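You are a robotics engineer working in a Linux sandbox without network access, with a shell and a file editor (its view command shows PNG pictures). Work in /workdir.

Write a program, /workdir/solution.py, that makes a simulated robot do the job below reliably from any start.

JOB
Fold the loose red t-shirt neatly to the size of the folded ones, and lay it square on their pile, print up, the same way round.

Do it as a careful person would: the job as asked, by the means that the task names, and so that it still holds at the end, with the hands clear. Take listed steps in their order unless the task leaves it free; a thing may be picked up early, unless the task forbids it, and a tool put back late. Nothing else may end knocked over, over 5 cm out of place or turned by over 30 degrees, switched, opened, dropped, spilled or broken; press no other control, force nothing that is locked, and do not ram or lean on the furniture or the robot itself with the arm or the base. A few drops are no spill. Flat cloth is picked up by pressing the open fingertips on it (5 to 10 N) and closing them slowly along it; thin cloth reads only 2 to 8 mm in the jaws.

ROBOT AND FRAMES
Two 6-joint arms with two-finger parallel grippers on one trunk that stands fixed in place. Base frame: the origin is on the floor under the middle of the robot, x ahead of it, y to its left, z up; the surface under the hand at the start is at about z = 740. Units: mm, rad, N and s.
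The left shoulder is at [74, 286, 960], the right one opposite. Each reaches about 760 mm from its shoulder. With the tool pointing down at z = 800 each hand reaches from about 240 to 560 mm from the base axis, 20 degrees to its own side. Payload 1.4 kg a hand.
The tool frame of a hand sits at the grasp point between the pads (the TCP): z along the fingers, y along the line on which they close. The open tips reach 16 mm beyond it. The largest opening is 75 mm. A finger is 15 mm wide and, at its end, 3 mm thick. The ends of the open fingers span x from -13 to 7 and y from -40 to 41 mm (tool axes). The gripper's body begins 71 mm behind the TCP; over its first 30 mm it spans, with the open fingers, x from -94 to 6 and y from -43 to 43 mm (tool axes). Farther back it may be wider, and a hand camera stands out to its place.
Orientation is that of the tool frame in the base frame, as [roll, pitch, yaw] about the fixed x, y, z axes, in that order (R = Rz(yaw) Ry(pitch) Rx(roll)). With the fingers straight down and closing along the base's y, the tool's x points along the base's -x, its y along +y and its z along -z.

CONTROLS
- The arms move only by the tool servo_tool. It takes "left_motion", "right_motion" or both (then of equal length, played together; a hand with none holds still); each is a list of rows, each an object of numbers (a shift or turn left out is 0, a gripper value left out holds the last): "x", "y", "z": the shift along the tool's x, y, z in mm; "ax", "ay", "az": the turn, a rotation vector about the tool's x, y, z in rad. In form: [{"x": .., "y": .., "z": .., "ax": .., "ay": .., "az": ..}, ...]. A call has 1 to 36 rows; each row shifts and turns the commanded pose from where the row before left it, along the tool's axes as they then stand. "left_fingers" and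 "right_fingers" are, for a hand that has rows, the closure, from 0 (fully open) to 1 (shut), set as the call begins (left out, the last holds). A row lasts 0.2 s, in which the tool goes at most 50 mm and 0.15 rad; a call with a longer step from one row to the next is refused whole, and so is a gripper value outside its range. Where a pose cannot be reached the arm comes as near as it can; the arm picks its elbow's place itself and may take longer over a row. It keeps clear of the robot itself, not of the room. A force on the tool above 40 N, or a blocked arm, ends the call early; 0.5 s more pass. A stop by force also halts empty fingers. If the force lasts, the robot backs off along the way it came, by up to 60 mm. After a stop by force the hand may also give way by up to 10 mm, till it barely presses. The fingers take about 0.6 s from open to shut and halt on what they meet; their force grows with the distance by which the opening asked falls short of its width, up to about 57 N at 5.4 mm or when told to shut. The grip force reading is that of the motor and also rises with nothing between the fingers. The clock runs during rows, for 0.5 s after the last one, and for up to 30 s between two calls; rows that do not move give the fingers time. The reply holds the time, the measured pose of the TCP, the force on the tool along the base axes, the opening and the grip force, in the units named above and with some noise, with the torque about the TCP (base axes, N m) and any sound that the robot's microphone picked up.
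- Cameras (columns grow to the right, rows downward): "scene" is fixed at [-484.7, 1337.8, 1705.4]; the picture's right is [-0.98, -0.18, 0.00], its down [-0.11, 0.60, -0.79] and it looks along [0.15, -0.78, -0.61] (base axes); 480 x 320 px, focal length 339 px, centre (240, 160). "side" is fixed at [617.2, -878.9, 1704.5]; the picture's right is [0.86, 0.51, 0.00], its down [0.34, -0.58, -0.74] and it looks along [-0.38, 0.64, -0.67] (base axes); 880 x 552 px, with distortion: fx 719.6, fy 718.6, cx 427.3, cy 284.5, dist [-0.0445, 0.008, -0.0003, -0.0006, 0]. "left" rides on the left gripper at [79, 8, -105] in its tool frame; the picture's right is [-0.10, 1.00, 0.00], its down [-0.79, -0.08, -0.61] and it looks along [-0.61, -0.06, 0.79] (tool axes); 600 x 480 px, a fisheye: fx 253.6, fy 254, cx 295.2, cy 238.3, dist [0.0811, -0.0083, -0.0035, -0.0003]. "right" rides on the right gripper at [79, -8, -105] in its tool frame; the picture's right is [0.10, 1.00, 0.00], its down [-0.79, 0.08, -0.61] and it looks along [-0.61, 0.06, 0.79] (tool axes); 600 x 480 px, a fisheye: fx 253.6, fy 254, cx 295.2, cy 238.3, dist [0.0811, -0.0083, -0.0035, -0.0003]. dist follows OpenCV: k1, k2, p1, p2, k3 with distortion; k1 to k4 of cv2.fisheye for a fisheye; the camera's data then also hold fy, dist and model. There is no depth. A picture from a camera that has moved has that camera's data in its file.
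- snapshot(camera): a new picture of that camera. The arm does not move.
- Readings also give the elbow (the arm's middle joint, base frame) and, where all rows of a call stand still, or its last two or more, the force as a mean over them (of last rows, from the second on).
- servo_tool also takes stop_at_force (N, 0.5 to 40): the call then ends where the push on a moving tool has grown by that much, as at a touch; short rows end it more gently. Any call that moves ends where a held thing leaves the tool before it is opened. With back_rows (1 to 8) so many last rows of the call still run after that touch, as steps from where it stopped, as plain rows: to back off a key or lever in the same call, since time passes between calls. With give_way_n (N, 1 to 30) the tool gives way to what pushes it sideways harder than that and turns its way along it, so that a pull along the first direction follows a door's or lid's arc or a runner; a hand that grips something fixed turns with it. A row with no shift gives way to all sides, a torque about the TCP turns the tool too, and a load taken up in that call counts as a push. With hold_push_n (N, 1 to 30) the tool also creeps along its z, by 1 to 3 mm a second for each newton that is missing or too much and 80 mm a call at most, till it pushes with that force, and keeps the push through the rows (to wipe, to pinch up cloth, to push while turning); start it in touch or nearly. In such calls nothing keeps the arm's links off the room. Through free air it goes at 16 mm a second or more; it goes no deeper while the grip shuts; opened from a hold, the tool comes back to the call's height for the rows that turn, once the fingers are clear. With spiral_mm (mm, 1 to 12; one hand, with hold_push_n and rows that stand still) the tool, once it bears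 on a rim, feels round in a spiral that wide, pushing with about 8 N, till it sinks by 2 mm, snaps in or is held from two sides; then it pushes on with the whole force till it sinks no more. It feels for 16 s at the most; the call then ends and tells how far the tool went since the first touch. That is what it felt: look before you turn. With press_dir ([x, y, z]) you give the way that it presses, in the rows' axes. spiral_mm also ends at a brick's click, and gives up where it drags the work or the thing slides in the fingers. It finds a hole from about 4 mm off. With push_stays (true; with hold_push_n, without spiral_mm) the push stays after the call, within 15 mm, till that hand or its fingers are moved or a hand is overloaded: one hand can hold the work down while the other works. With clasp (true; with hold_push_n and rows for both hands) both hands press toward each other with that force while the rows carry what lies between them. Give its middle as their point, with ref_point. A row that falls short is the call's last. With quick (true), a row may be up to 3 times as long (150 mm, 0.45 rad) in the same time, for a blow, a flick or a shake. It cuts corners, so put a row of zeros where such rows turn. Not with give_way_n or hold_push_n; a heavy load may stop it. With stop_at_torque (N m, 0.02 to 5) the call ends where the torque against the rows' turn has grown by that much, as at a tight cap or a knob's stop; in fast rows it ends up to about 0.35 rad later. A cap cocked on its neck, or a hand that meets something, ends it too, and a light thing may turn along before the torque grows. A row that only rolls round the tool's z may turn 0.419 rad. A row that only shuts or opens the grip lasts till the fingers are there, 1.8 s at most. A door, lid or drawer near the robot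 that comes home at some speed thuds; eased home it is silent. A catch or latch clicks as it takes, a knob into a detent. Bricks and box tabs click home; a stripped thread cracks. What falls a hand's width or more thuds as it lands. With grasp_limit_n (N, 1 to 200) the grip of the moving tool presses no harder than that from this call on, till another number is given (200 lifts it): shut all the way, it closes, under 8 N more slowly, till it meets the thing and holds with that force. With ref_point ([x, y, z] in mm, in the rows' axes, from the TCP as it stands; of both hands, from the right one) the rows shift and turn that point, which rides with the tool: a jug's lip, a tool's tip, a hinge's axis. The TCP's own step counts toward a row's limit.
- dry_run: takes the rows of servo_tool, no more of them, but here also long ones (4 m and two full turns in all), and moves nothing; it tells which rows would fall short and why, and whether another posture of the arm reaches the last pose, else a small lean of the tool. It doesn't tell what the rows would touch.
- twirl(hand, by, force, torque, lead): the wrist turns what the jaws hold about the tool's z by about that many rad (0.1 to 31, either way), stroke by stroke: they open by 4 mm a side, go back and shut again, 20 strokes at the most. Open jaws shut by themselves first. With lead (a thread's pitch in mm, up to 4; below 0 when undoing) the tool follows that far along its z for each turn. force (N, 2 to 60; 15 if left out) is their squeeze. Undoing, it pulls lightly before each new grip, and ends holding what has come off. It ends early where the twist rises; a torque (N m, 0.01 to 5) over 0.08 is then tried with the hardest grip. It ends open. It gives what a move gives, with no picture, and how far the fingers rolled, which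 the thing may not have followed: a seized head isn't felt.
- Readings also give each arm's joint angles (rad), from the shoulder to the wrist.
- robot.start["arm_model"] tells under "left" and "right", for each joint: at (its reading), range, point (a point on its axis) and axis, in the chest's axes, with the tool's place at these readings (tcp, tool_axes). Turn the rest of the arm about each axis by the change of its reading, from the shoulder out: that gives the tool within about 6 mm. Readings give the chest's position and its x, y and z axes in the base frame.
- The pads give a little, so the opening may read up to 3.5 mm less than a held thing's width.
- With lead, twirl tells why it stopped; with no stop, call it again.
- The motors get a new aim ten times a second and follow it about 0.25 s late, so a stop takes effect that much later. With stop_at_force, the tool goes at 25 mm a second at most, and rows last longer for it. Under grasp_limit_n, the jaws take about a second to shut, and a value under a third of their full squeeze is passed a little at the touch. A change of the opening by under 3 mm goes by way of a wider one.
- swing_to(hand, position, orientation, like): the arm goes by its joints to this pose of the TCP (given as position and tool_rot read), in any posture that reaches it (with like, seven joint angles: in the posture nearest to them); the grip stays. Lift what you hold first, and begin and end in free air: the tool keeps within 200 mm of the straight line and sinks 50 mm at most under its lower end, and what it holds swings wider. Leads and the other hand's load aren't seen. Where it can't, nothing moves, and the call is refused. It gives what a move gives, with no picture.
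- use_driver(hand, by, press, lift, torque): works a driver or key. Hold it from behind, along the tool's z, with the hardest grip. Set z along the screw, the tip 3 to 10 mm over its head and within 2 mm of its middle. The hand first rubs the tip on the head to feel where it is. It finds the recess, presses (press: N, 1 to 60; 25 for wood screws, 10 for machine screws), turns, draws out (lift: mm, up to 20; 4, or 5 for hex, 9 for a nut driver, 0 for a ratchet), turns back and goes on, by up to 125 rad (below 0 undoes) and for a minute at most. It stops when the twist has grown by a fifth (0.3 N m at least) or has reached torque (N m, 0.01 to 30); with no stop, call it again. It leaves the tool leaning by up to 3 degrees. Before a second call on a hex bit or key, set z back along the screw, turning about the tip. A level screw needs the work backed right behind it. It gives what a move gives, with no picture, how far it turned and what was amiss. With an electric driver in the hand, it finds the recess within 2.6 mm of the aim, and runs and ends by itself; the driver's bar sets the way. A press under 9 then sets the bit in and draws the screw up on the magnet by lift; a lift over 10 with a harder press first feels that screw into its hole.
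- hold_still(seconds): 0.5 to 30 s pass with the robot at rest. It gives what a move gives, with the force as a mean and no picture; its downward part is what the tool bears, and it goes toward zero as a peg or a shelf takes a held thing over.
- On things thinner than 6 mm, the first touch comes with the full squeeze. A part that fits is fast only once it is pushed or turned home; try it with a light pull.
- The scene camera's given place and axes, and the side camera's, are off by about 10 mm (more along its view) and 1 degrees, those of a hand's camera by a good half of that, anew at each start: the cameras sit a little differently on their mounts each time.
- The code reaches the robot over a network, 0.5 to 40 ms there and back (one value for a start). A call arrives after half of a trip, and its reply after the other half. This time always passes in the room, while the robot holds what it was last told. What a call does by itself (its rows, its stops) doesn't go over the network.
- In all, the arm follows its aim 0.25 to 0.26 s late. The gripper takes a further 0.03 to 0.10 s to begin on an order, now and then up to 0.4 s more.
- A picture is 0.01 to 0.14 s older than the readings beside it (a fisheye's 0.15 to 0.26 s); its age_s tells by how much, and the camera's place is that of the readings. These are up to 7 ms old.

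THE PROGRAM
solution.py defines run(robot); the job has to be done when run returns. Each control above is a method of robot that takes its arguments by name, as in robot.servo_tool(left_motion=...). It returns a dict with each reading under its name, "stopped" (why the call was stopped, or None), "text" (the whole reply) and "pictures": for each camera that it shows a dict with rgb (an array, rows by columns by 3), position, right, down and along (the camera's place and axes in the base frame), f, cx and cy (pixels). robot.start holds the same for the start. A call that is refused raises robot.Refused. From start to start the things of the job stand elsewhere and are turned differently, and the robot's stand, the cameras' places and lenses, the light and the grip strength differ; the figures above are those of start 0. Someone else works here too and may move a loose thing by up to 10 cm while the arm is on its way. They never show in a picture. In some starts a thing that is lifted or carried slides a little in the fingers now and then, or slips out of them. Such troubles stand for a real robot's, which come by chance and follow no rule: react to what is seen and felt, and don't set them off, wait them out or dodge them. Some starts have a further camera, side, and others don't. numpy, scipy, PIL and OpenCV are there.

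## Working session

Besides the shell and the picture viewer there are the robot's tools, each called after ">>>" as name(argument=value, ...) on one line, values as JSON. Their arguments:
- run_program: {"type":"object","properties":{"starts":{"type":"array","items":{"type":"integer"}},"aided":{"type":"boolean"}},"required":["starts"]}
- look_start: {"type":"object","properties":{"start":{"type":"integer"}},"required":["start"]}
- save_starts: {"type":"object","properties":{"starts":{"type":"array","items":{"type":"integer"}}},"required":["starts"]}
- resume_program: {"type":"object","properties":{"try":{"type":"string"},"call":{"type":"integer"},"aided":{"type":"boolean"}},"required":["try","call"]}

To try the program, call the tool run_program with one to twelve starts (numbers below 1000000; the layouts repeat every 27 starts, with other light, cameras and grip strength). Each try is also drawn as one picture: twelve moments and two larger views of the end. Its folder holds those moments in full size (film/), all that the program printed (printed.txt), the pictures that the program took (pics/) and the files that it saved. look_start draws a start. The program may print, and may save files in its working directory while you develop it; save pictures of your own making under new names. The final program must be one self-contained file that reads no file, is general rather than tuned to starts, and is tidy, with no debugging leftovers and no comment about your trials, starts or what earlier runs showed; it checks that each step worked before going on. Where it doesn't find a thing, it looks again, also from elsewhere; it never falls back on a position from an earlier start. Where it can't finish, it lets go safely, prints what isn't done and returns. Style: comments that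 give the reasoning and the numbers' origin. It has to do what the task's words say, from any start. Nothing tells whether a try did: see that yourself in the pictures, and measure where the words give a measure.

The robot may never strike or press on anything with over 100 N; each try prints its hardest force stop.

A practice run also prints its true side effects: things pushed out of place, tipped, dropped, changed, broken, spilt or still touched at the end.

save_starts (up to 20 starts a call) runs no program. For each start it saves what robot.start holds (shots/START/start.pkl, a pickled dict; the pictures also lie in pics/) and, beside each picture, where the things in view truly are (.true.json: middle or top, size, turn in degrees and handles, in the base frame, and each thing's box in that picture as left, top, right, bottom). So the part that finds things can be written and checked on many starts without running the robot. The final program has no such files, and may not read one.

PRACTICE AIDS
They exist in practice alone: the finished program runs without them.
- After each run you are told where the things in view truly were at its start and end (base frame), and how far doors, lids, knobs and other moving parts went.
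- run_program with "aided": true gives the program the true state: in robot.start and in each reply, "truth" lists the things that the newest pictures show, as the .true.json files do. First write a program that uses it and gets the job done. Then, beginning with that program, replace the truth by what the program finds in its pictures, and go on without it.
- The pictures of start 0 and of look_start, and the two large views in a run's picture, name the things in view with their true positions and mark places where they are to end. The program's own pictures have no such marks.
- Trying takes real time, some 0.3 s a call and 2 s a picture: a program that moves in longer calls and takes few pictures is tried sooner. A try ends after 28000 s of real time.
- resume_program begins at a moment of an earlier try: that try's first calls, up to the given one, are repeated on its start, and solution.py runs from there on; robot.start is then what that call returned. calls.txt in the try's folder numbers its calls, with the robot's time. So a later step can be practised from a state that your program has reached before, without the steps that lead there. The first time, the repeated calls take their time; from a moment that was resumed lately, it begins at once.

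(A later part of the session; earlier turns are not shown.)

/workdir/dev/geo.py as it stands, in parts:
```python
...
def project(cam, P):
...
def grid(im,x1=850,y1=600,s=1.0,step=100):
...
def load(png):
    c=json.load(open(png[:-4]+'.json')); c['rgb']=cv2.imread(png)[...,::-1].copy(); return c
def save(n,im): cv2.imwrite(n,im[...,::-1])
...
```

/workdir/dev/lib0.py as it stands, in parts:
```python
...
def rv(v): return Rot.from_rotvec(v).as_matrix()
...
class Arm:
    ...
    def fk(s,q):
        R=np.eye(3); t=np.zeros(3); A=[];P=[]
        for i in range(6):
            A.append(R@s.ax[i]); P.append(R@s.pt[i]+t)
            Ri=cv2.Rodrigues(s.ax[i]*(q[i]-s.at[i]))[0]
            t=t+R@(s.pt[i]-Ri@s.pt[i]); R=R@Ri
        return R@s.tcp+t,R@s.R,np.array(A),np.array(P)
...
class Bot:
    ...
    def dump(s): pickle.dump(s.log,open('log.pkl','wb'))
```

View /workdir/view/a.png

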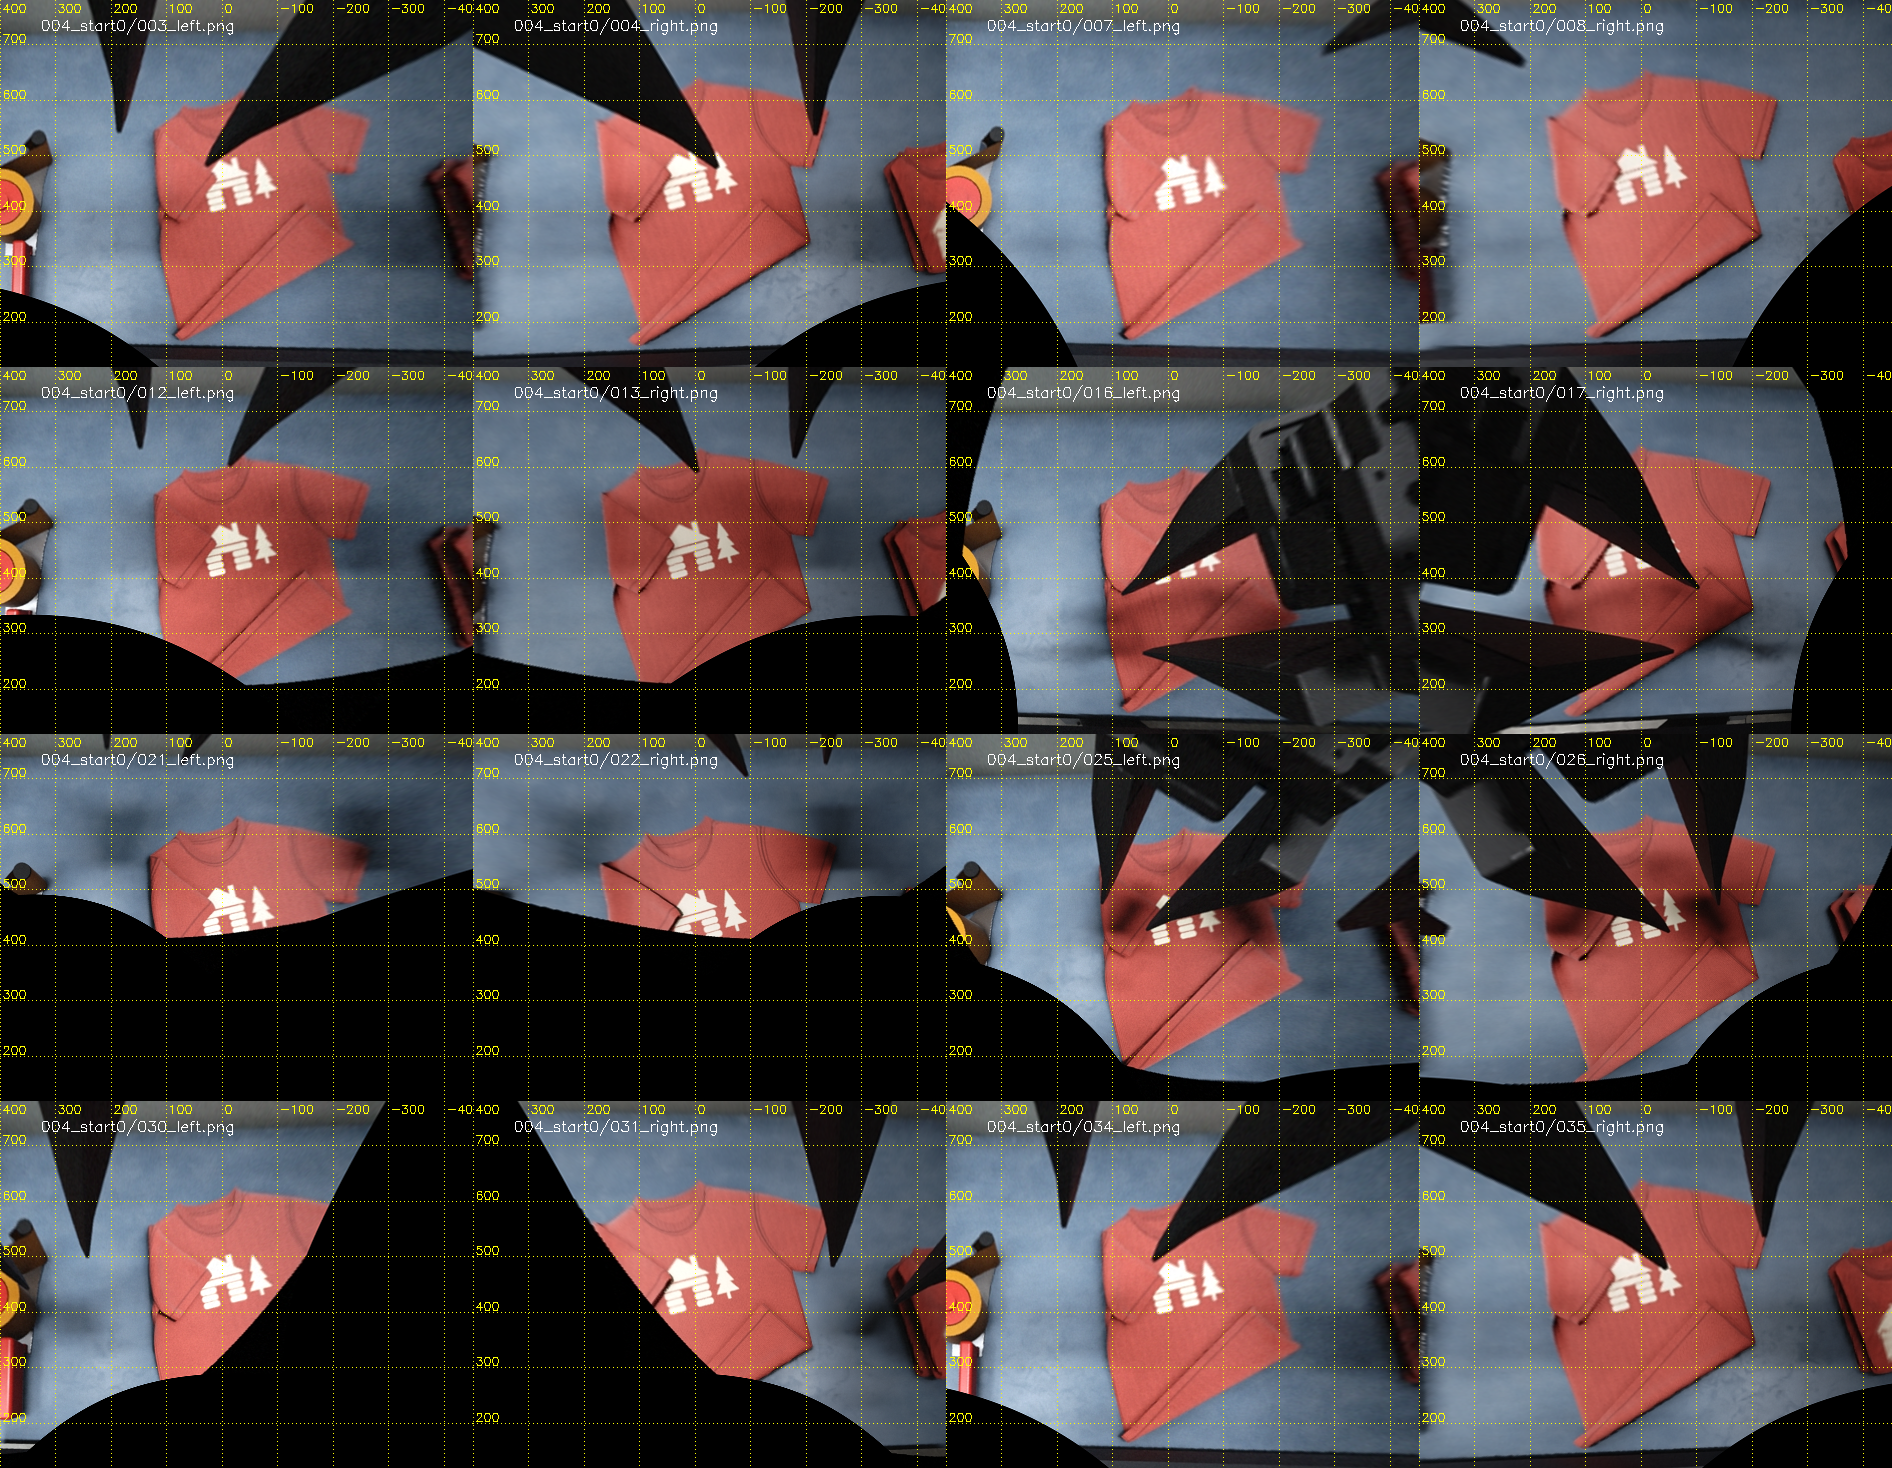

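View /workdir/view/b.png

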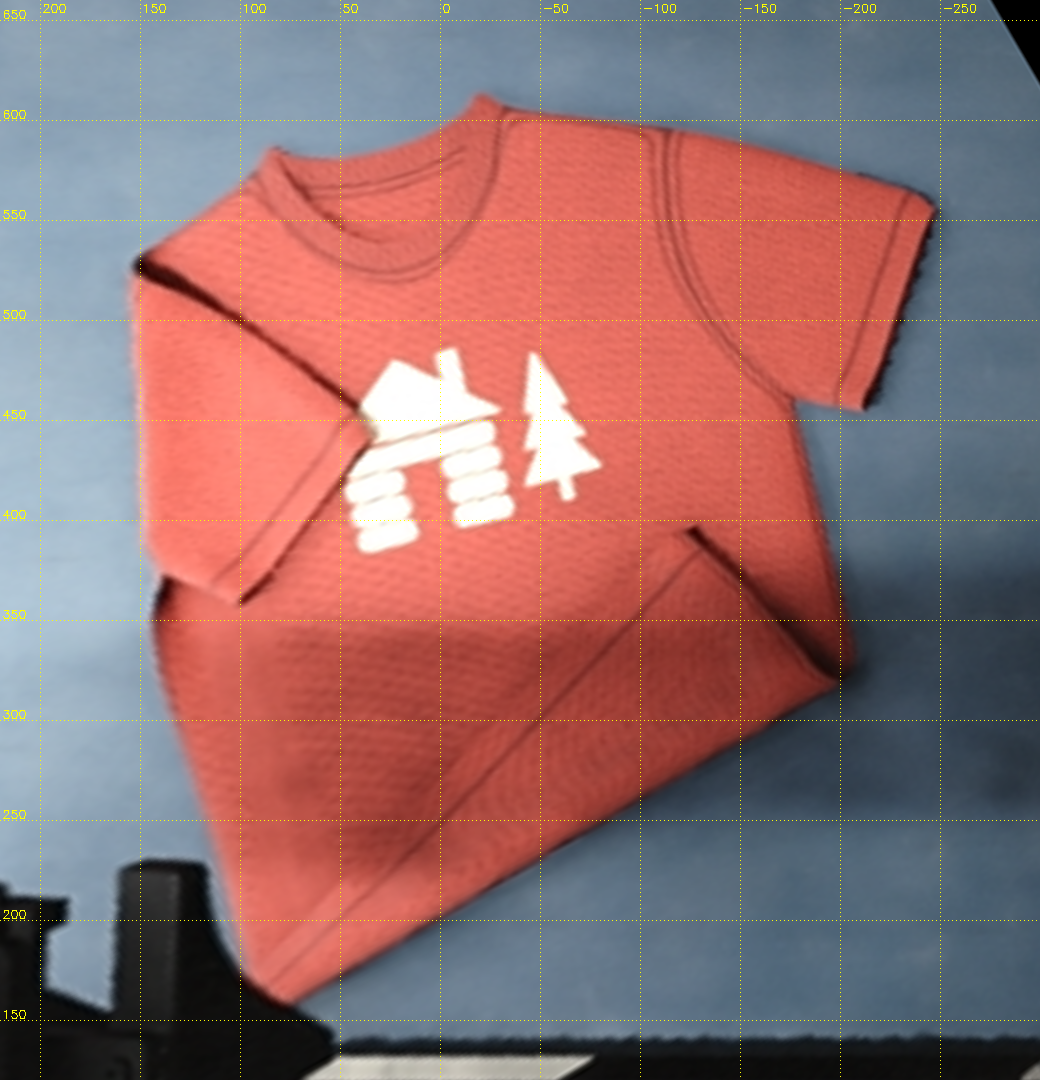

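```bash
cd /workdir; cat > dev/ba.py <<'EOF'
# free 6-dof pose of every survey picture from ortho patch matches, anchored on the true shirt corners
import sys,glob,pickle; sys.path.insert(0,'/workdir/dev')
from geo import *
from scipy.spatial.transform import Rotation as Rot
from scipy.optimize import least_squares
def chan(rgb):
    f=rgb.astype(np.float32)+8; s=f.sum(-1)
    return (f[...,0]-f[...,1])/s,(f[...,2]-f[...,0])/s,s
def moved(cam,x,piv):
    R=Rot.from_rotvec(x[:3]).as_matrix(); c=dict(cam)
    for k in('right','down','along'): c[k]=R@np.asarray(cam[k])
    c['position']=piv+R@(np.asarray(cam['position'])-piv)+x[3:6]
    return c
s0=pickle.load(open('/workdir/shots/0/start.pkl','rb'))
side=s0['pictures']['side']
# reference: edge points of outline and print in the side picture of start 0, at their heights
EOF
python3 - <<'EOF'
import sys; sys.path.insert(0,'/workdir/dev')
from geo import *
import json
s=pickle.load(open('/workdir/shots/0/start.pkl','rb'))
side=s['pictures']['side']
T=json.load(open('/workdir/shots/0/pics/000_side.true.json'))['things'][0]
P=np.array(T['own_corners']+T['corners']+[T['neck']])
uv,_=project(side,P)
im=cv2.resize(side['rgb'][270:520,460:710],None,fx=5,fy=5,interpolation=cv2.INTER_CUBIC)
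for u in uv: cv2.circle(im,tuple(((u-[460,270]+.5)*5).astype(int)),4,(0,255,0),-1)
save('/workdir/view/a.png',im)
EOF
```

```text
(no output)
```

View /workdir/view/a.png

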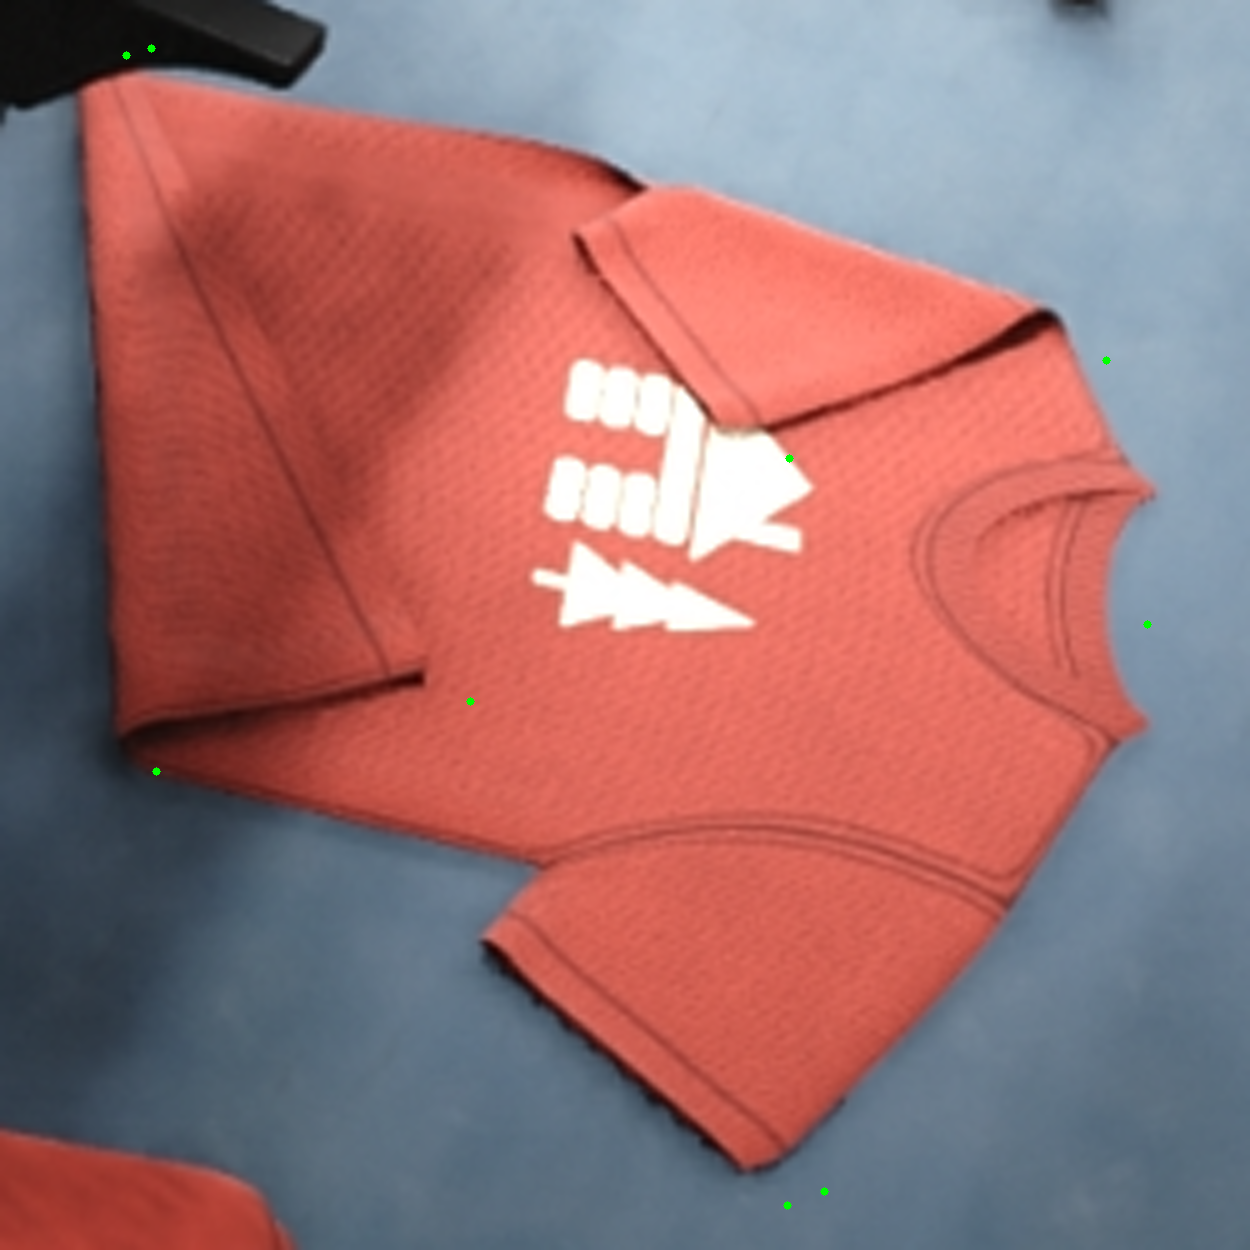

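```bash
cd /workdir; cat > dev/ba.py <<'EOF'
import sys,glob,pickle,json; sys.path.insert(0,'/workdir/dev')
from geo import *
from scipy.spatial.transform import Rotation as Rot
from scipy.optimize import least_squares
from scipy.ndimage import map_coordinates
def moved(cam,x,piv):
    R=Rot.from_rotvec(x[:3]).as_matrix(); c=dict(cam)
    for k in('right','down','along'): c[k]=R@np.asarray(cam[k])
    c['position']=piv+R@(np.asarray(cam['position'])-piv)+x[3:6]
    return c
s0=pickle.load(open('/workdir/shots/0/start.pkl','rb'))
side=s0['pictures']['side']
P=np.array([[415,-131,751],[469,28,750],[601,24,744],[579,-242,745],[571,-252,745],[339,-212,752],[553,136,748]],float)
U=np.array([[424,672],[745,430],[1107,605],[783,1156],[748,1168],[120,738],[1058,325]])/5-.5+[460,270]
r=least_squares(lambda x:np.r_[(project(moved(side,x,side['position']),P)[0]-U).ravel()/0.7,x[3:]/10],np.zeros(6),x_scale=[.01]*3+[10]*3)
side=moved(side,r.x,side['position'])
if __name__=='__main__':
    print(r.x,r.fun.round(1))
    # picture in the shirt's own frame
    a=np.radians(13.0); o=np.array([601,24.])
    u,v=np.meshgrid(np.arange(40,-460,-.5),np.arange(200,-320,-.5),indexing='ij')
    X=o[0]+u*np.cos(a)-v*np.sin(a); Y=o[1]+u*np.sin(a)+v*np.cos(a)
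    uv,_=project(side,np.stack([X,Y,0*X+744],-1))
    im=cv2.remap(side['rgb'],uv[...,0].astype('f'),uv[...,1].astype('f'),cv2.INTER_CUBIC)
    save('/workdir/view/a.png',grid(im,x1=40,y1=200,s=.5,step=50))
EOF
python3 dev/ba.py
```

```text
[ 4.23556990e-03 -1.63308890e-02 -9.72259277e-03 -7.16884790e+00
 -6.30631955e+00 -4.59013713e+00] [ 1.8 -0.7  0.5 -0.3 -1.4 -3.  -0.1  0.2 -0.7  0.7 -0.9  1.   1.   2.2
 -0.7 -0.6 -0.5]
```

View /workdir/view/a.png

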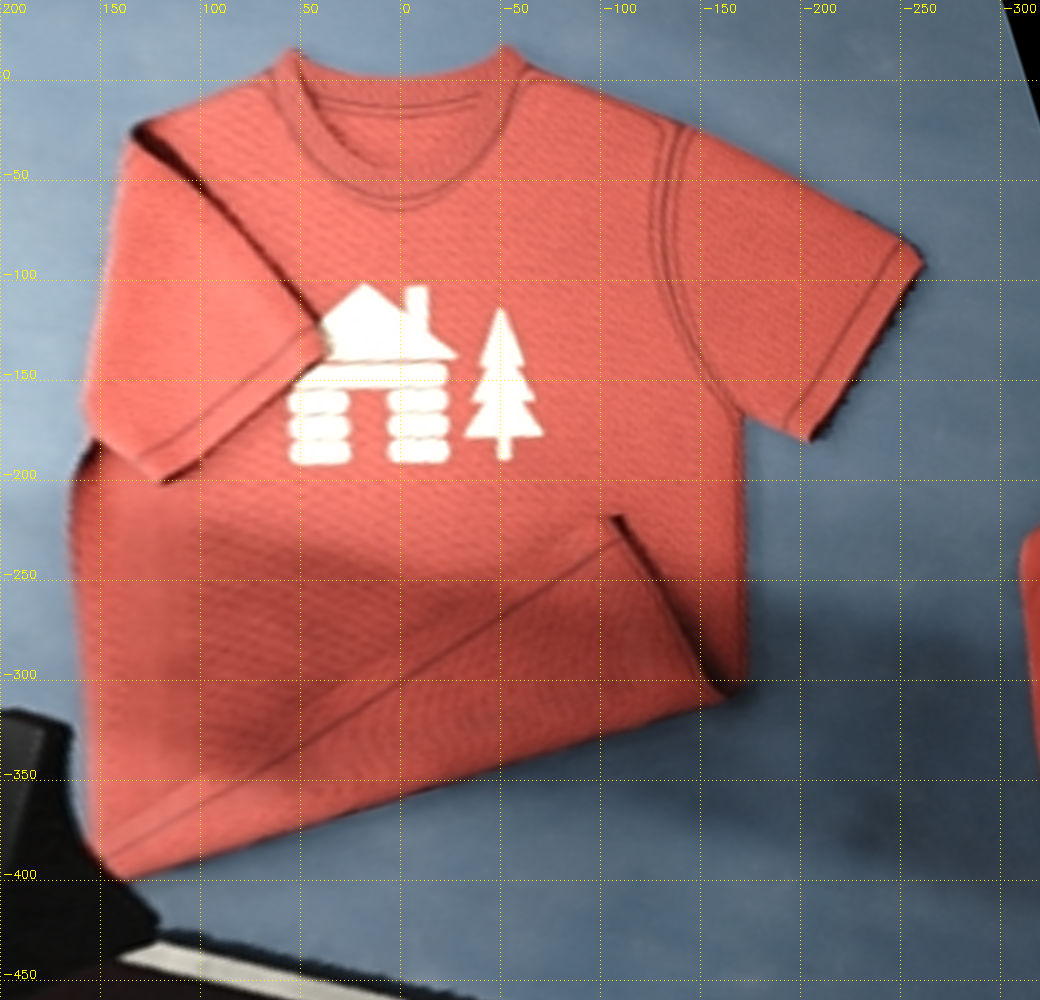

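```bash
cd /workdir; cat > dev/pnp.py <<'EOF'
from ba import *
import os
def redness(rgb):
    f=rgb.astype(np.float32)+5; r=(f[...,0]-f[...,1])/(f[...,0]+f[...,1]); return np.clip((r-0.03)/0.25,0,1)
A0=np.radians(13.0); O0=np.array([601,24.])
def toworld(u,v,o,a): return o[0]+u*np.cos(a)-v*np.sin(a), o[1]+u*np.sin(a)+v*np.cos(a)
u,v=np.meshgrid(np.arange(40,-460,-1.),np.arange(200,-320,-1.),indexing='ij')
H=np.full(u.shape,744.)
H[(v>120)&(u<-15)&(u>-200)]=750
H[u<-290]=749
X,Y=toworld(u,v,O0,A0); uv,_=project(side,np.stack([X,Y,H],-1))
REF=cv2.remap(redness(side['rgb']),uv[...,0].astype('f'),uv[...,1].astype('f'),cv2.INTER_LINEAR)
valid=~((u<-300)&(v>90))&(v>-290)&(u>-415)&~((u<-150)&(v>110))
m=(REF>.5).astype(np.uint8)
cs,_=cv2.findContours(m,cv2.RETR_LIST,cv2.CHAIN_APPROX_NONE)
pts=np.vstack([c[:,0] for c in cs if len(c)>40]); pts=pts[valid[pts[:,1],pts[:,0]]][::3]
G=cv2.GaussianBlur(REF,(0,0),2); gx=cv2.Sobel(G,cv2.CV_32F,1,0); gy=cv2.Sobel(G,cv2.CV_32F,0,1)
n=np.stack([gx[pts[:,1],pts[:,0]],gy[pts[:,1],pts[:,0]]],1); n/=np.linalg.norm(n,axis=1)[:,None]
pf=pts-0.5*n
EU=40-pf[:,1]; EV=200-pf[:,0]; EH=H[pts[:,1],pts[:,0]]; NU=-n[:,1]; NV=-n[:,0]
def shirtpose(T):
    T0=json.load(open('/workdir/shots/0/pics/000_side.true.json'))['things'][0]
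    a=np.array(T0['own_corners']+[T0['neck']])[:,:2]; b=np.array(T['own_corners']+[T['neck']])[:,:2]
    za=(a-a.mean(0))@[1,1j]; zb=(b-b.mean(0))@[1,1j]; d=np.angle((zb*za.conj()).sum())
    o=(O0-a.mean(0))@[1,1j]*np.exp(1j*d)+b.mean(0)@[1,1j]
    return np.array([o.real,o.imag]),A0+d
def solve(cam,tcp,o,a,tsig=8):
    X,Y=toworld(EU,EV,o,a); P=np.stack([X,Y,EH],1)
    X,Y=toworld(EU+NU,EV+NV,o,a); P2=np.stack([X,Y,EH],1)
    red=redness(cam['rgb']); dark=cv2.dilate((cv2.GaussianBlur(cam['rgb'].max(-1),(0,0),1.5)<45).astype(np.uint8),np.ones((7,7)))>0
    # coarse shift
    best=(-1e9,)
    for dx in range(-60,61,4):
        for dy in range(-60,61,4):
            q=project(cam,P[::2]+[dx,dy,0]+ (P2-P)[::2]*5)[0]; w=project(cam,P[::2]+[dx,dy,0]-(P2-P)[::2]*5)[0]
            sc=(map_coordinates(red,q.T[::-1],order=0)-map_coordinates(red,w.T[::-1],order=0)).sum()
            if sc>best[0]: best=(sc,dx,dy)
    x=np.array([0,0,0,-best[1],-best[2],0.])
    for R in (14,10,6,4,3,3):
        c=moved(cam,x,tcp); q,ok=project(c,P); d=project(c,P2)[0]-q; t=project(c,P+np.cross(P2-P,[0,0,1]))[0]-q
        nn=np.stack([t[:,1],-t[:,0]],1); nn*=np.sign((nn*d).sum(1))[:,None]; nn/=np.linalg.norm(nn,axis=1)[:,None]
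        s=np.arange(-R,R+.1,.5); S=q[:,None]+nn[:,None]*s[None,:,None]
        val=map_coordinates(red,[S[...,1],S[...,0]],order=1); dk=map_coordinates(dark.astype('f'),[S[...,1],S[...,0]],order=0,cval=1).max(1)>0
        cr=(val[:,:-1]<.5)&(val[:,1:]>=.5); pos=s[:-1]+.5*(.5-val[:,:-1])/np.maximum(val[:,1:]-val[:,:-1],1e-6)
        pos=np.where(cr,pos,99); off=pos[np.arange(len(pos)),np.abs(pos).argmin(1)]
        g=ok&~dk&(np.abs(off)<50); tgt=q+nn*off[:,None]
        f=lambda x:np.r_[((project(moved(cam,x,tcp),P[g])[0]-tgt[g])*nn[g]).sum(1)/2,x[3:]/tsig]
        r=least_squares(f,x,x_scale=[.01]*3+[3]*3,loss='soft_l1',f_scale=.5); x=r.x
    return x,g.sum(),np.median(np.abs(r.fun[:-3]))*2
def views(run):
    L=pickle.load(open(run+'/log.pkl','rb')); fs=[f for f in sorted(glob.glob(run+'/pics/*.png')) if not os.path.basename(f).startswith('000')]
    st={}; out=[]
    for tag,o,c in L:
        st.update(o)
        if tag.startswith('snap'): out.append((tag.split()[1],fs[len(out)],dict(st)))
    return out,L
if __name__=='__main__':
    res=[]
    for run in sys.argv[1:]:
        V,L=views(run); T=[t for t in L[0][1]['truth'] if t['name']=='red t-shirt'][0]; o,a=shirtpose(T)
        print(run,o,np.degrees(a))
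        for h in ('left','right'):
            for hh,f,st in V[:16]:
                if hh!=h: continue
                cam=load(f); tcp=np.array(st[h+'_position']); Rt=Rot.from_euler('xyz',st[h+'_tool_rot']).as_matrix()
                x,n,e=solve(cam,tcp,o,a)
                print(h,tcp.round(),'rot base',np.degrees(x[:3]).round(1),'tool',np.degrees(Rt.T@x[:3]).round(1),'t',x[3:].round(1),n,round(e,2))
                res.append((run,h,f,st,x,n,e))
    pickle.dump(res,open('/workdir/dev/pnp.pkl','wb'))
EOF
cd dev; time python3 pnp.py ../runs/004_start0 ../runs/004_start6 ../runs/004_start5
```

```text
../runs/004_start0 [601.  24.] 13.0
left [ 328.  200. 1004.] rot base [ 0.4 -1.1  0.7] tool [-0.8 -0.9 -0.6] t [-6.9 15.2  5.5] 471 0.42
left [ 332.  300. 1097.] rot base [-0.2 -0.5  1.2] tool [-0.7 -0.5 -0.9] t [-8.6 19.4 -1.6] 529 0.3
left [419. 131. 982.] rot base [ 0.6 -1.6  1.2] tool [-1.1 -1.4 -1. ] t [-10.9  12.8   5.2] 502 0.49
left [302. 151. 899.] rot base [ 0.2 -2.3  0.5] tool [-2.3 -0.6 -0.6] t [ 0.7 18.6  5. ] 195 0.35
left [547. 198. 883.] rot base [ 0.9 -1.9  1.1] tool [-1.6 -1.7 -0.5] t [-15.7   5.4   5. ] 302 0.35
left [403. 120. 854.] rot base [ 0.4 -2.6  1.3] tool [-1.6 -2.1 -1.3] t [-7.5 12.8  3.9] 332 0.61
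left [351. 248. 899.] rot base [ 1.  -1.4  0.4] tool [-0.3 -1.7 -0.4] t [-12.4   3.7   6. ] 332 0.4
left [ 330.  202. 1009.] rot base [ 0.4 -1.2  1.1] tool [-0.9 -1.  -1. ] t [-7.1 16.5  5.5] 480 0.41
right [ 331. -198. 1010.] rot base [-1.9  1.4 -2. ] tool [1.6 1.9 1.8] t [1.4 3.8 1.4] 430 0.38
right [ 331. -300. 1096.] rot base [ 0.3  2.4 -1.9] tool [-0.7  1.7  2.5] t [-2.2  4.4 -5.1] 502 0.33
right [ 419. -131.  982.] rot base [-1.7  0.9 -1.8] tool [1.9 1.1 1.5] t [1.8 0.3 0.2] 443 0.38
right [ 301. -151.  898.] rot base [-2.5  0.4 -2.1] tool [0.5 2.5 2.1] t [-0.6 -3.1 -0.7] 267 0.37
right [ 546. -199.  882.] rot base [-1.2  1.  -2.4] tool [1.9 1.2 1.7] t [-1.4  5.4 -1. ] 330 0.42
right [ 405. -120.  853.] rot base [-2.7  0.1 -2.3] tool [2.3 1.5 2.2] t [ 1.5  1.4 -1.9] 363 0.54
right [ 350. -249.  900.] rot base [-1.   0.6 -1.1] tool [1.3 0.  0.9] t [ 5.1 -1.  -2.7] 412 0.42
right [ 330. -203. 1007.] rot base [-1.9  1.3 -2.4] tool [1.7 1.9 2.1] t [1.8 2.1 1.2] 432 0.39
../runs/004_start6 [590.36632315 -37.0079151 ] -6.938993196851303
left [ 330.  199. 1004.] rot base [-0.7  0.9 -1.8] tool [1.2 0.6 1.6] t [10.4  5.9 -0.4] 441 0.45
left [ 333.  301. 1095.] rot base [-1.3 -0.6 -1.5] tool [ 1.3 -1.3  1. ] t [ 8.6  2.5 -0.4] 525 0.32
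left [418. 131. 983.] rot base [-0.3  0.7 -1.1] tool [0.6 0.6 1. ] t [ 7.5  7.9 -0.8] 468 0.59
left [301. 151. 898.] rot base [-2.5 -0.3 -1.2] tool [ 0.6 -2.4  1.2] t [ 2.3  6.2 -9.9] 209 0.39
left [544. 198. 883.] rot base [-0.3 -0.6 -2.2] tool [ 1.1 -0.6  1.9] t [ 5.5  2.4 -2.4] 221 0.26
left [406. 120. 853.] rot base [-1.1 -0.4 -1. ] tool [ 0.8 -0.9  1. ] t [ 7.1  4.1 -5.9] 324 0.57
left [348. 249. 898.] rot base [-0.4  0.7 -1.7] tool [0.3 0.8 1.7] t [2.7 9.3 0.4] 299 0.37
left [ 330.  202. 1007.] rot base [-0.7  0.8 -1.4] tool [1.1 0.5 1.2] t [10.6  7.7 -0.7] 466 0.44
right [ 329. -199. 1004.] rot base [-1.   4.  -1.8] tool [-0.2  4.1  1.9] t [-5.1 -0.6  6.8] 427 0.36
right [ 330. -301. 1096.] rot base [ 1.2  4.6 -1.6] tool [-2.6  2.8  3.3] t [-10.9   4.   -1.2] 533 0.26
right [ 419. -132.  982.] rot base [-1.2  3.8 -2.2] tool [0.9 3.9 2.2] t [-5.1 -1.7  7.5] 454 0.42
right [ 300. -152.  898.] rot base [-2.4  3.  -2. ] tool [-1.9  3.3  2. ] t [ -4.3 -12.1   8.6] 286 0.28
right [ 547. -199.  884.] rot base [-0.7  4.2 -2. ] tool [0.8 4.3 1.8] t [-9.8  5.7  3.7] 319 0.61
right [ 403. -119.  851.] rot base [-2.   2.7 -2.3] tool [0.4 3.4 2.3] t [-4.5 -4.4  8.7] 357 0.72
right [ 349. -248.  898.] rot base [-0.2  3.6 -1.5] tool [2.1 3.  1.2] t [-1.2  5.9  8.2] 427 0.39
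right [ 329. -202. 1008.] rot base [-1.   3.9 -2.2] tool [-0.1  4.   2.2] t [-4.7 -1.9  6.9] 451 0.37
../runs/004_start5 [691.45772662  37.99775969] -6.45647100218146
left [ 331.  200. 1009.] rot base [ 0.9 -2.1 -0.9] tool [-1.4 -1.6  1.1] t [3.8 1.  5.7] 420 0.35
left [ 332.  301. 1096.] rot base [ 2.1 -1.4 -0.4] tool [-2.   0.3  1.6] t [2.6 8.7 4.8] 528 0.32
left [418. 130. 982.] rot base [ 0.5 -2.2 -0.7] tool [-0.8 -2.1  0.8] t [ 3.7 -1.4  3.1] 487 0.45
left [301. 152. 899.] rot base [-0.1 -2.8 -0.9] tool [-2.6 -1.1  0.9] t [1.1 1.4 1.7] 384 0.52
left [544. 200. 882.] rot base [ 1.5 -2.3  0.2] tool [-1.9 -2.   0.6] t [-2.7 -2.6  4.8] 411 0.53
left [403. 120. 854.] rot base [-0.1 -2.8 -1. ] tool [-1.2 -2.5  1. ] t [ 1.3 -0.2 -1.5] 387 0.52
left [351. 247. 899.] rot base [ 0.9 -2.7 -1.3] tool [ 0.7 -2.8  1.2] t [ 5.   2.3 -0. ] 418 0.48
left [ 330.  202. 1010.] rot base [ 0.9 -2.1 -0.6] tool [-1.4 -1.6  0.8] t [4.5 2.3 6. ] 432 0.38
right [ 328. -198. 1005.] rot base [1.  0.6 2.6] tool [-1.4  0.2 -2.4] t [-1.   3.1  0.4] 298 0.21
right [ 333. -299. 1094.] rot base [ 0.7 -0.1  2.3] tool [-1.5 -0.5 -1.8] t [-3.8  8.3 -0.4] 528 0.24
right [ 421. -132.  982.] rot base [0.1 0.9 2.1] tool [-0.6  0.9 -2.1] t [-0.   2.2  3.8] 483 0.36
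right [ 302. -151.  901.] rot base [0.7 1.3 1.9] tool [-1.5 -0.1 -1.9] t [-1.5 -1.6  2.2] 195 0.17
right [ 545. -198.  880.] rot base [-0.5  0.4  2.5] tool [-0.6  0.5 -2.4] t [-4.9  5.1  2.1] 432 0.33
right [ 406. -117.  852.] rot base [0.8 0.4 1.9] tool [-0.9 -0.  -1.9] t [0.3 0.9 2. ] 253 0.4
right [ 351. -248.  898.] rot base [-0.3  0.2  2.4] tool [-0.1  0.1 -2.4] t [-1.2  8.   4.6] 442 0.29
right [ 332. -201. 1008.] rot base [0.6 0.6 2.2] tool [-1.1  0.4 -2. ] t [-0.2  2.4  1.5] 322 0.22
real	0m7.632s
user	0m7.509s
sys	0m0.121s
```

```bash
cd /workdir/dev; sed -i 's/    return x,g.sum(),np.median(np.abs(r.fun\[:-3\]))\*2/    solve.last=(P[g],tgt[g],nn[g])\n    return x,g.sum(),np.median(np.abs(r.fun[:-3]))*2/; s/res.append((run,h,f,st,x,n,e))/res.append((run,h,f,st,x,n,e,solve.last))/' pnp.py; python3 pnp.py ../runs/004_start0 ../runs/004_start6 ../runs/004_start5 >/dev/null; cat > fit1.py <<'EOF'
from ba import *
from lib0 import Arm,rv,logR
res=pickle.load(open('pnp.pkl','rb'))
np.set_printoptions(suppress=True,linewidth=200)
for run in sorted({r[0] for r in res}):
  for h in ('left','right'):
    V=[r for r in res if r[0]==run and r[1]==h]
    st=V[0][3]; A=Arm(st['arm_model'][h],np.array(st['chest position']))
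    D=[]
    for _,_,f,st,x,n,e,c in V:
        cam=json.load(open(f[:-4]+'.json')); q=np.array(st[h+'_joint angles'])[A.k]
        tcp=np.array(st[h+'_position']); Rt=Rot.from_euler('xyz',st[h+'_tool_rot']).as_matrix()
        p,R,ax,pt=A.fk(q)
        # gravity moment of masses at elbow, wrist, hand
        M=[(1,.7,(pt[1]+pt[2])/2),(2,.8,(pt[2]+pt[3])/2),(3,.4,pt[4]),(5,.8,pt[5])]
        tau=np.array([sum(np.cross((c_-pt[j])/1000,[0,0,-9.81*m])@ax[j] for k,m,c_ in M if k>=j) if j<=5 else 0 for j in range(6)])
        D.append((cam,q,tcp,Rt,p,R,tau,[a[::2] for a in c]))
    def model(x,d,mode):
        cam,q,tcp,Rt,p,R,tau,c=d
        dq=x[:6].copy()
        if mode>=2: dq[1:4]+=x[12:15]*tau[1:4]
        p2,R2,_,_=A.fk(q+dq); dR=R2@R.T; t=p2-p
        c2=dict(cam); Rc=dR@Rt@rv(x[6:9])@Rt.T
        for k in('right','down','along'): c2[k]=Rc@np.asarray(cam[k])
        c2['position']=tcp+t+dR@(np.asarray(cam['position'])-tcp+Rt@x[9:12])
        return c2,t,dR
    print(run,h,'fk err',np.abs([d[2]-d[4] for d in D]).max(0).round(1))
    for mode in (1,2):
        sig=np.r_[[.035]*6,[.012]*3,[4]*3,[.004]*3]
        def f(x): return np.concatenate([((project(model(x,d,mode)[0],d[7][0])[0]-d[7][1])*d[7][2]).sum(1)/2 for d in D]+[x/sig])
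        r=least_squares(f,np.zeros(15),x_scale=sig,loss='soft_l1',f_scale=.5); x=r.x
        print('  mode',mode,'med px',np.median(np.abs(r.fun[:-15]*2)).round(2),'free',np.mean([v[6] for v in V]).round(2),'dq',np.degrees(x[:6]).round(1),'cam',np.degrees(x[6:9]).round(1),x[9:12].round(1),'k deg/Nm',np.degrees(x[12:]).round(2))
        print('     tcp err',[model(x,d,mode)[1].round().astype(int).tolist() for d in D])
        print('     view px',[float(np.median(np.abs(((project(model(x,d,mode)[0],d[7][0])[0]-d[7][1])*d[7][2]).sum(1))).round(1)) for d in D])
EOF
python3 fit1.py
```

```text
../runs/004_start0 left fk err [0.3 0.6 0.4]
  mode 1 med px 0.72 free 0.42 dq [ 0.7  0.5 -0.6  0.1  1.6  1.8] cam [ 0.4 -0.9 -0.1] [15.4 11.9 -6.7] k deg/Nm [0. 0. 0.]
     tcp err [[2, -1, 0], [1, 0, 0], [1, -3, -1], [1, -1, 0], [1, -3, -1], [1, -2, -1], [3, -1, 0], [2, -1, 0]]
     view px [0.7, 0.5, 0.8, 1.2, 1.2, 1.0, 1.0, 0.5]
  mode 2 med px 0.69 free 0.42 dq [ 0.6 -1.3  0.  -0.5  1.4  1.8] cam [ 0.3 -0.6 -0.1] [13.3 11.  -3.6] k deg/Nm [0.08 0.13 0.61]
     tcp err [[-2, 0, 2], [-4, 0, 1], [-1, -1, 2], [-1, 0, 2], [-2, -2, 2], [-1, -1, 2], [0, 0, 2], [-2, 0, 2]]
     view px [0.6, 0.4, 0.8, 1.2, 0.9, 0.9, 1.0, 0.5]
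../runs/004_start0 right fk err [0.7 0.6 0.5]
  mode 1 med px 0.9 free 0.4 dq [ 0.3  1.2 -1.9  2.6  1.6  2.6] cam [-0.2 -0.2 -0. ] [-2.8  1.8  1.5] k deg/Nm [0. 0. 0.]
     tcp err [[-2, -2, 3], [-5, -1, 1], [-3, -2, 1], [-1, -3, 4], [-3, -1, -2], [-2, -2, 1], [0, -2, 2], [-2, -2, 3]]
     view px [0.6, 0.7, 0.8, 1.9, 0.7, 2.5, 1.4, 0.8]
  mode 2 med px 0.88 free 0.4 dq [ 0.2  2.8 -2.6  2.9  1.4  2.6] cam [-0.2 -0.5 -0. ] [ 0.1  1.6 -0.1] k deg/Nm [-0.11 -0.05  0.09]
     tcp err [[0, -1, 2], [-2, -2, 0], [-1, -1, -1], [1, -1, 2], [-1, -1, -3], [0, -1, 0], [2, -1, 1], [0, -1, 2]]
     view px [0.6, 0.7, 0.8, 2.0, 0.9, 2.3, 1.1, 0.7]
../runs/004_start5 left fk err [0.8 0.7 0.7]
  mode 1 med px 0.57 free 0.44 dq [ 0.5  0.2  1.  -3.   2.  -0.2] cam [0.3 0.1 0.2] [  2.4  -2.7 -10.4] k deg/Nm [0. 0. 0.]
     tcp err [[9, 0, -6], [10, 5, -4], [9, -1, -6], [7, -1, -6], [7, 0, -4], [7, -1, -7], [7, 2, -6], [10, 0, -6]]
     view px [0.5, 0.4, 0.5, 0.7, 0.7, 0.7, 0.8, 0.7]
  mode 2 med px 0.52 free 0.44 dq [ 0.6 -1.7  2.2 -3.2  2.1 -0.2] cam [0.3 0.4 0.1] [-0.1 -2.1 -6.8] k deg/Nm [ 0.12 -0.04  0.23]
     tcp err [[6, 1, -3], [5, 4, -2], [6, -1, -3], [5, 0, -3], [4, 0, -1], [5, 0, -4], [4, 3, -3], [6, 1, -3]]
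     view px [0.4, 0.3, 0.4, 0.5, 0.7, 0.8, 0.6, 0.6]
../runs/004_start5 right fk err [0.4 0.2 0.3]
  mode 1 med px 0.75 free 0.28 dq [-0.   1.8 -2.   2.  -0.6 -1.8] cam [-0.4 -0.7 -0.3] [ 0.3  2.  -7. ] k deg/Nm [0. 0. 0.]
     tcp err [[0, 0, 1], [1, 1, 1], [-1, 0, -3], [1, 1, 0], [-1, 0, -6], [-1, 0, -3], [0, 1, 0], [0, 0, 1]]
     view px [0.7, 0.6, 0.7, 1.0, 0.6, 2.0, 1.2, 0.4]
  mode 2 med px 0.74 free 0.28 dq [-0.1  3.6 -3.7  2.3 -0.8 -1.7] cam [-0.4 -1.1 -0.2] [ 4.1  1.6 -7. ] k deg/Nm [-0.14  0.15  0.29]
     tcp err [[4, 2, 0], [5, 0, -1], [1, 1, -4], [4, 4, -1], [1, 0, -6], [2, 1, -4], [3, 1, -1], [4, 2, 0]]
     view px [0.8, 0.5, 0.9, 0.8, 0.6, 1.3, 1.0, 0.4]
../runs/004_start6 left fk err [0.6 0.8 0.4]
  mode 1 med px 0.73 free 0.42 dq [-0.2  0.9 -0.7  0.7 -1.  -1.3] cam [ 0.2 -0.7 -0.2] [-4.  10.2  1.3] k deg/Nm [0. 0. 0.]
     tcp err [[0, -1, -1], [1, -1, -1], [-1, 0, -3], [-1, -1, -2], [-1, 0, -5], [-1, 0, -3], [-1, -1, -1], [0, -1, -1]]
     view px [0.7, 0.5, 0.8, 1.1, 1.0, 1.1, 0.7, 0.7]
  mode 2 med px 0.74 free 0.42 dq [-0.4  0.6 -0.7  0.3 -1.3 -1.3] cam [ 0.  -0.6 -0.2] [-3.7  8.9  3.7] k deg/Nm [-0.02  0.08  0.82]
     tcp err [[-1, 0, -1], [0, -1, -1], [-1, 1, -2], [-1, -1, -1], [-2, 1, -3], [-1, 1, -2], [-2, -1, -1], [-1, 0, -1]]
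     view px [0.8, 0.5, 0.8, 1.2, 0.9, 1.2, 0.8, 0.7]
../runs/004_start6 right fk err [0.4 0.3 0.6]
  mode 1 med px 1.18 free 0.43 dq [ 0.2  1.9 -2.6  4.3  0.5  2.7] cam [-0.5  0.7  0. ] [-1.9 -0.7 -8.6] k deg/Nm [0. 0. 0.]
     tcp err [[-7, -1, 4], [-9, 2, 1], [-8, -1, 0], [-6, -3, 4], [-8, 1, -6], [-7, -2, 1], [-4, 1, 2], [-7, -1, 3]]
     view px [0.8, 1.0, 1.2, 2.4, 0.9, 3.5, 2.4, 0.7]
  mode 2 med px 1.09 free 0.43 dq [-0.3  6.2 -4.3  4.7  0.   2.6] cam [-0.4 -0.1 -0. ] [  4.6   0.3 -15.1] k deg/Nm [-0.32 -0.04  0.24]
     tcp err [[0, 0, -2], [1, 0, -5], [-2, -1, -6], [-1, -1, -1], [-3, -2, -10], [-2, -2, -5], [1, 0, -3], [0, 0, -2]]
     view px [0.9, 1.0, 1.0, 2.2, 1.5, 2.7, 1.3, 0.7]
```

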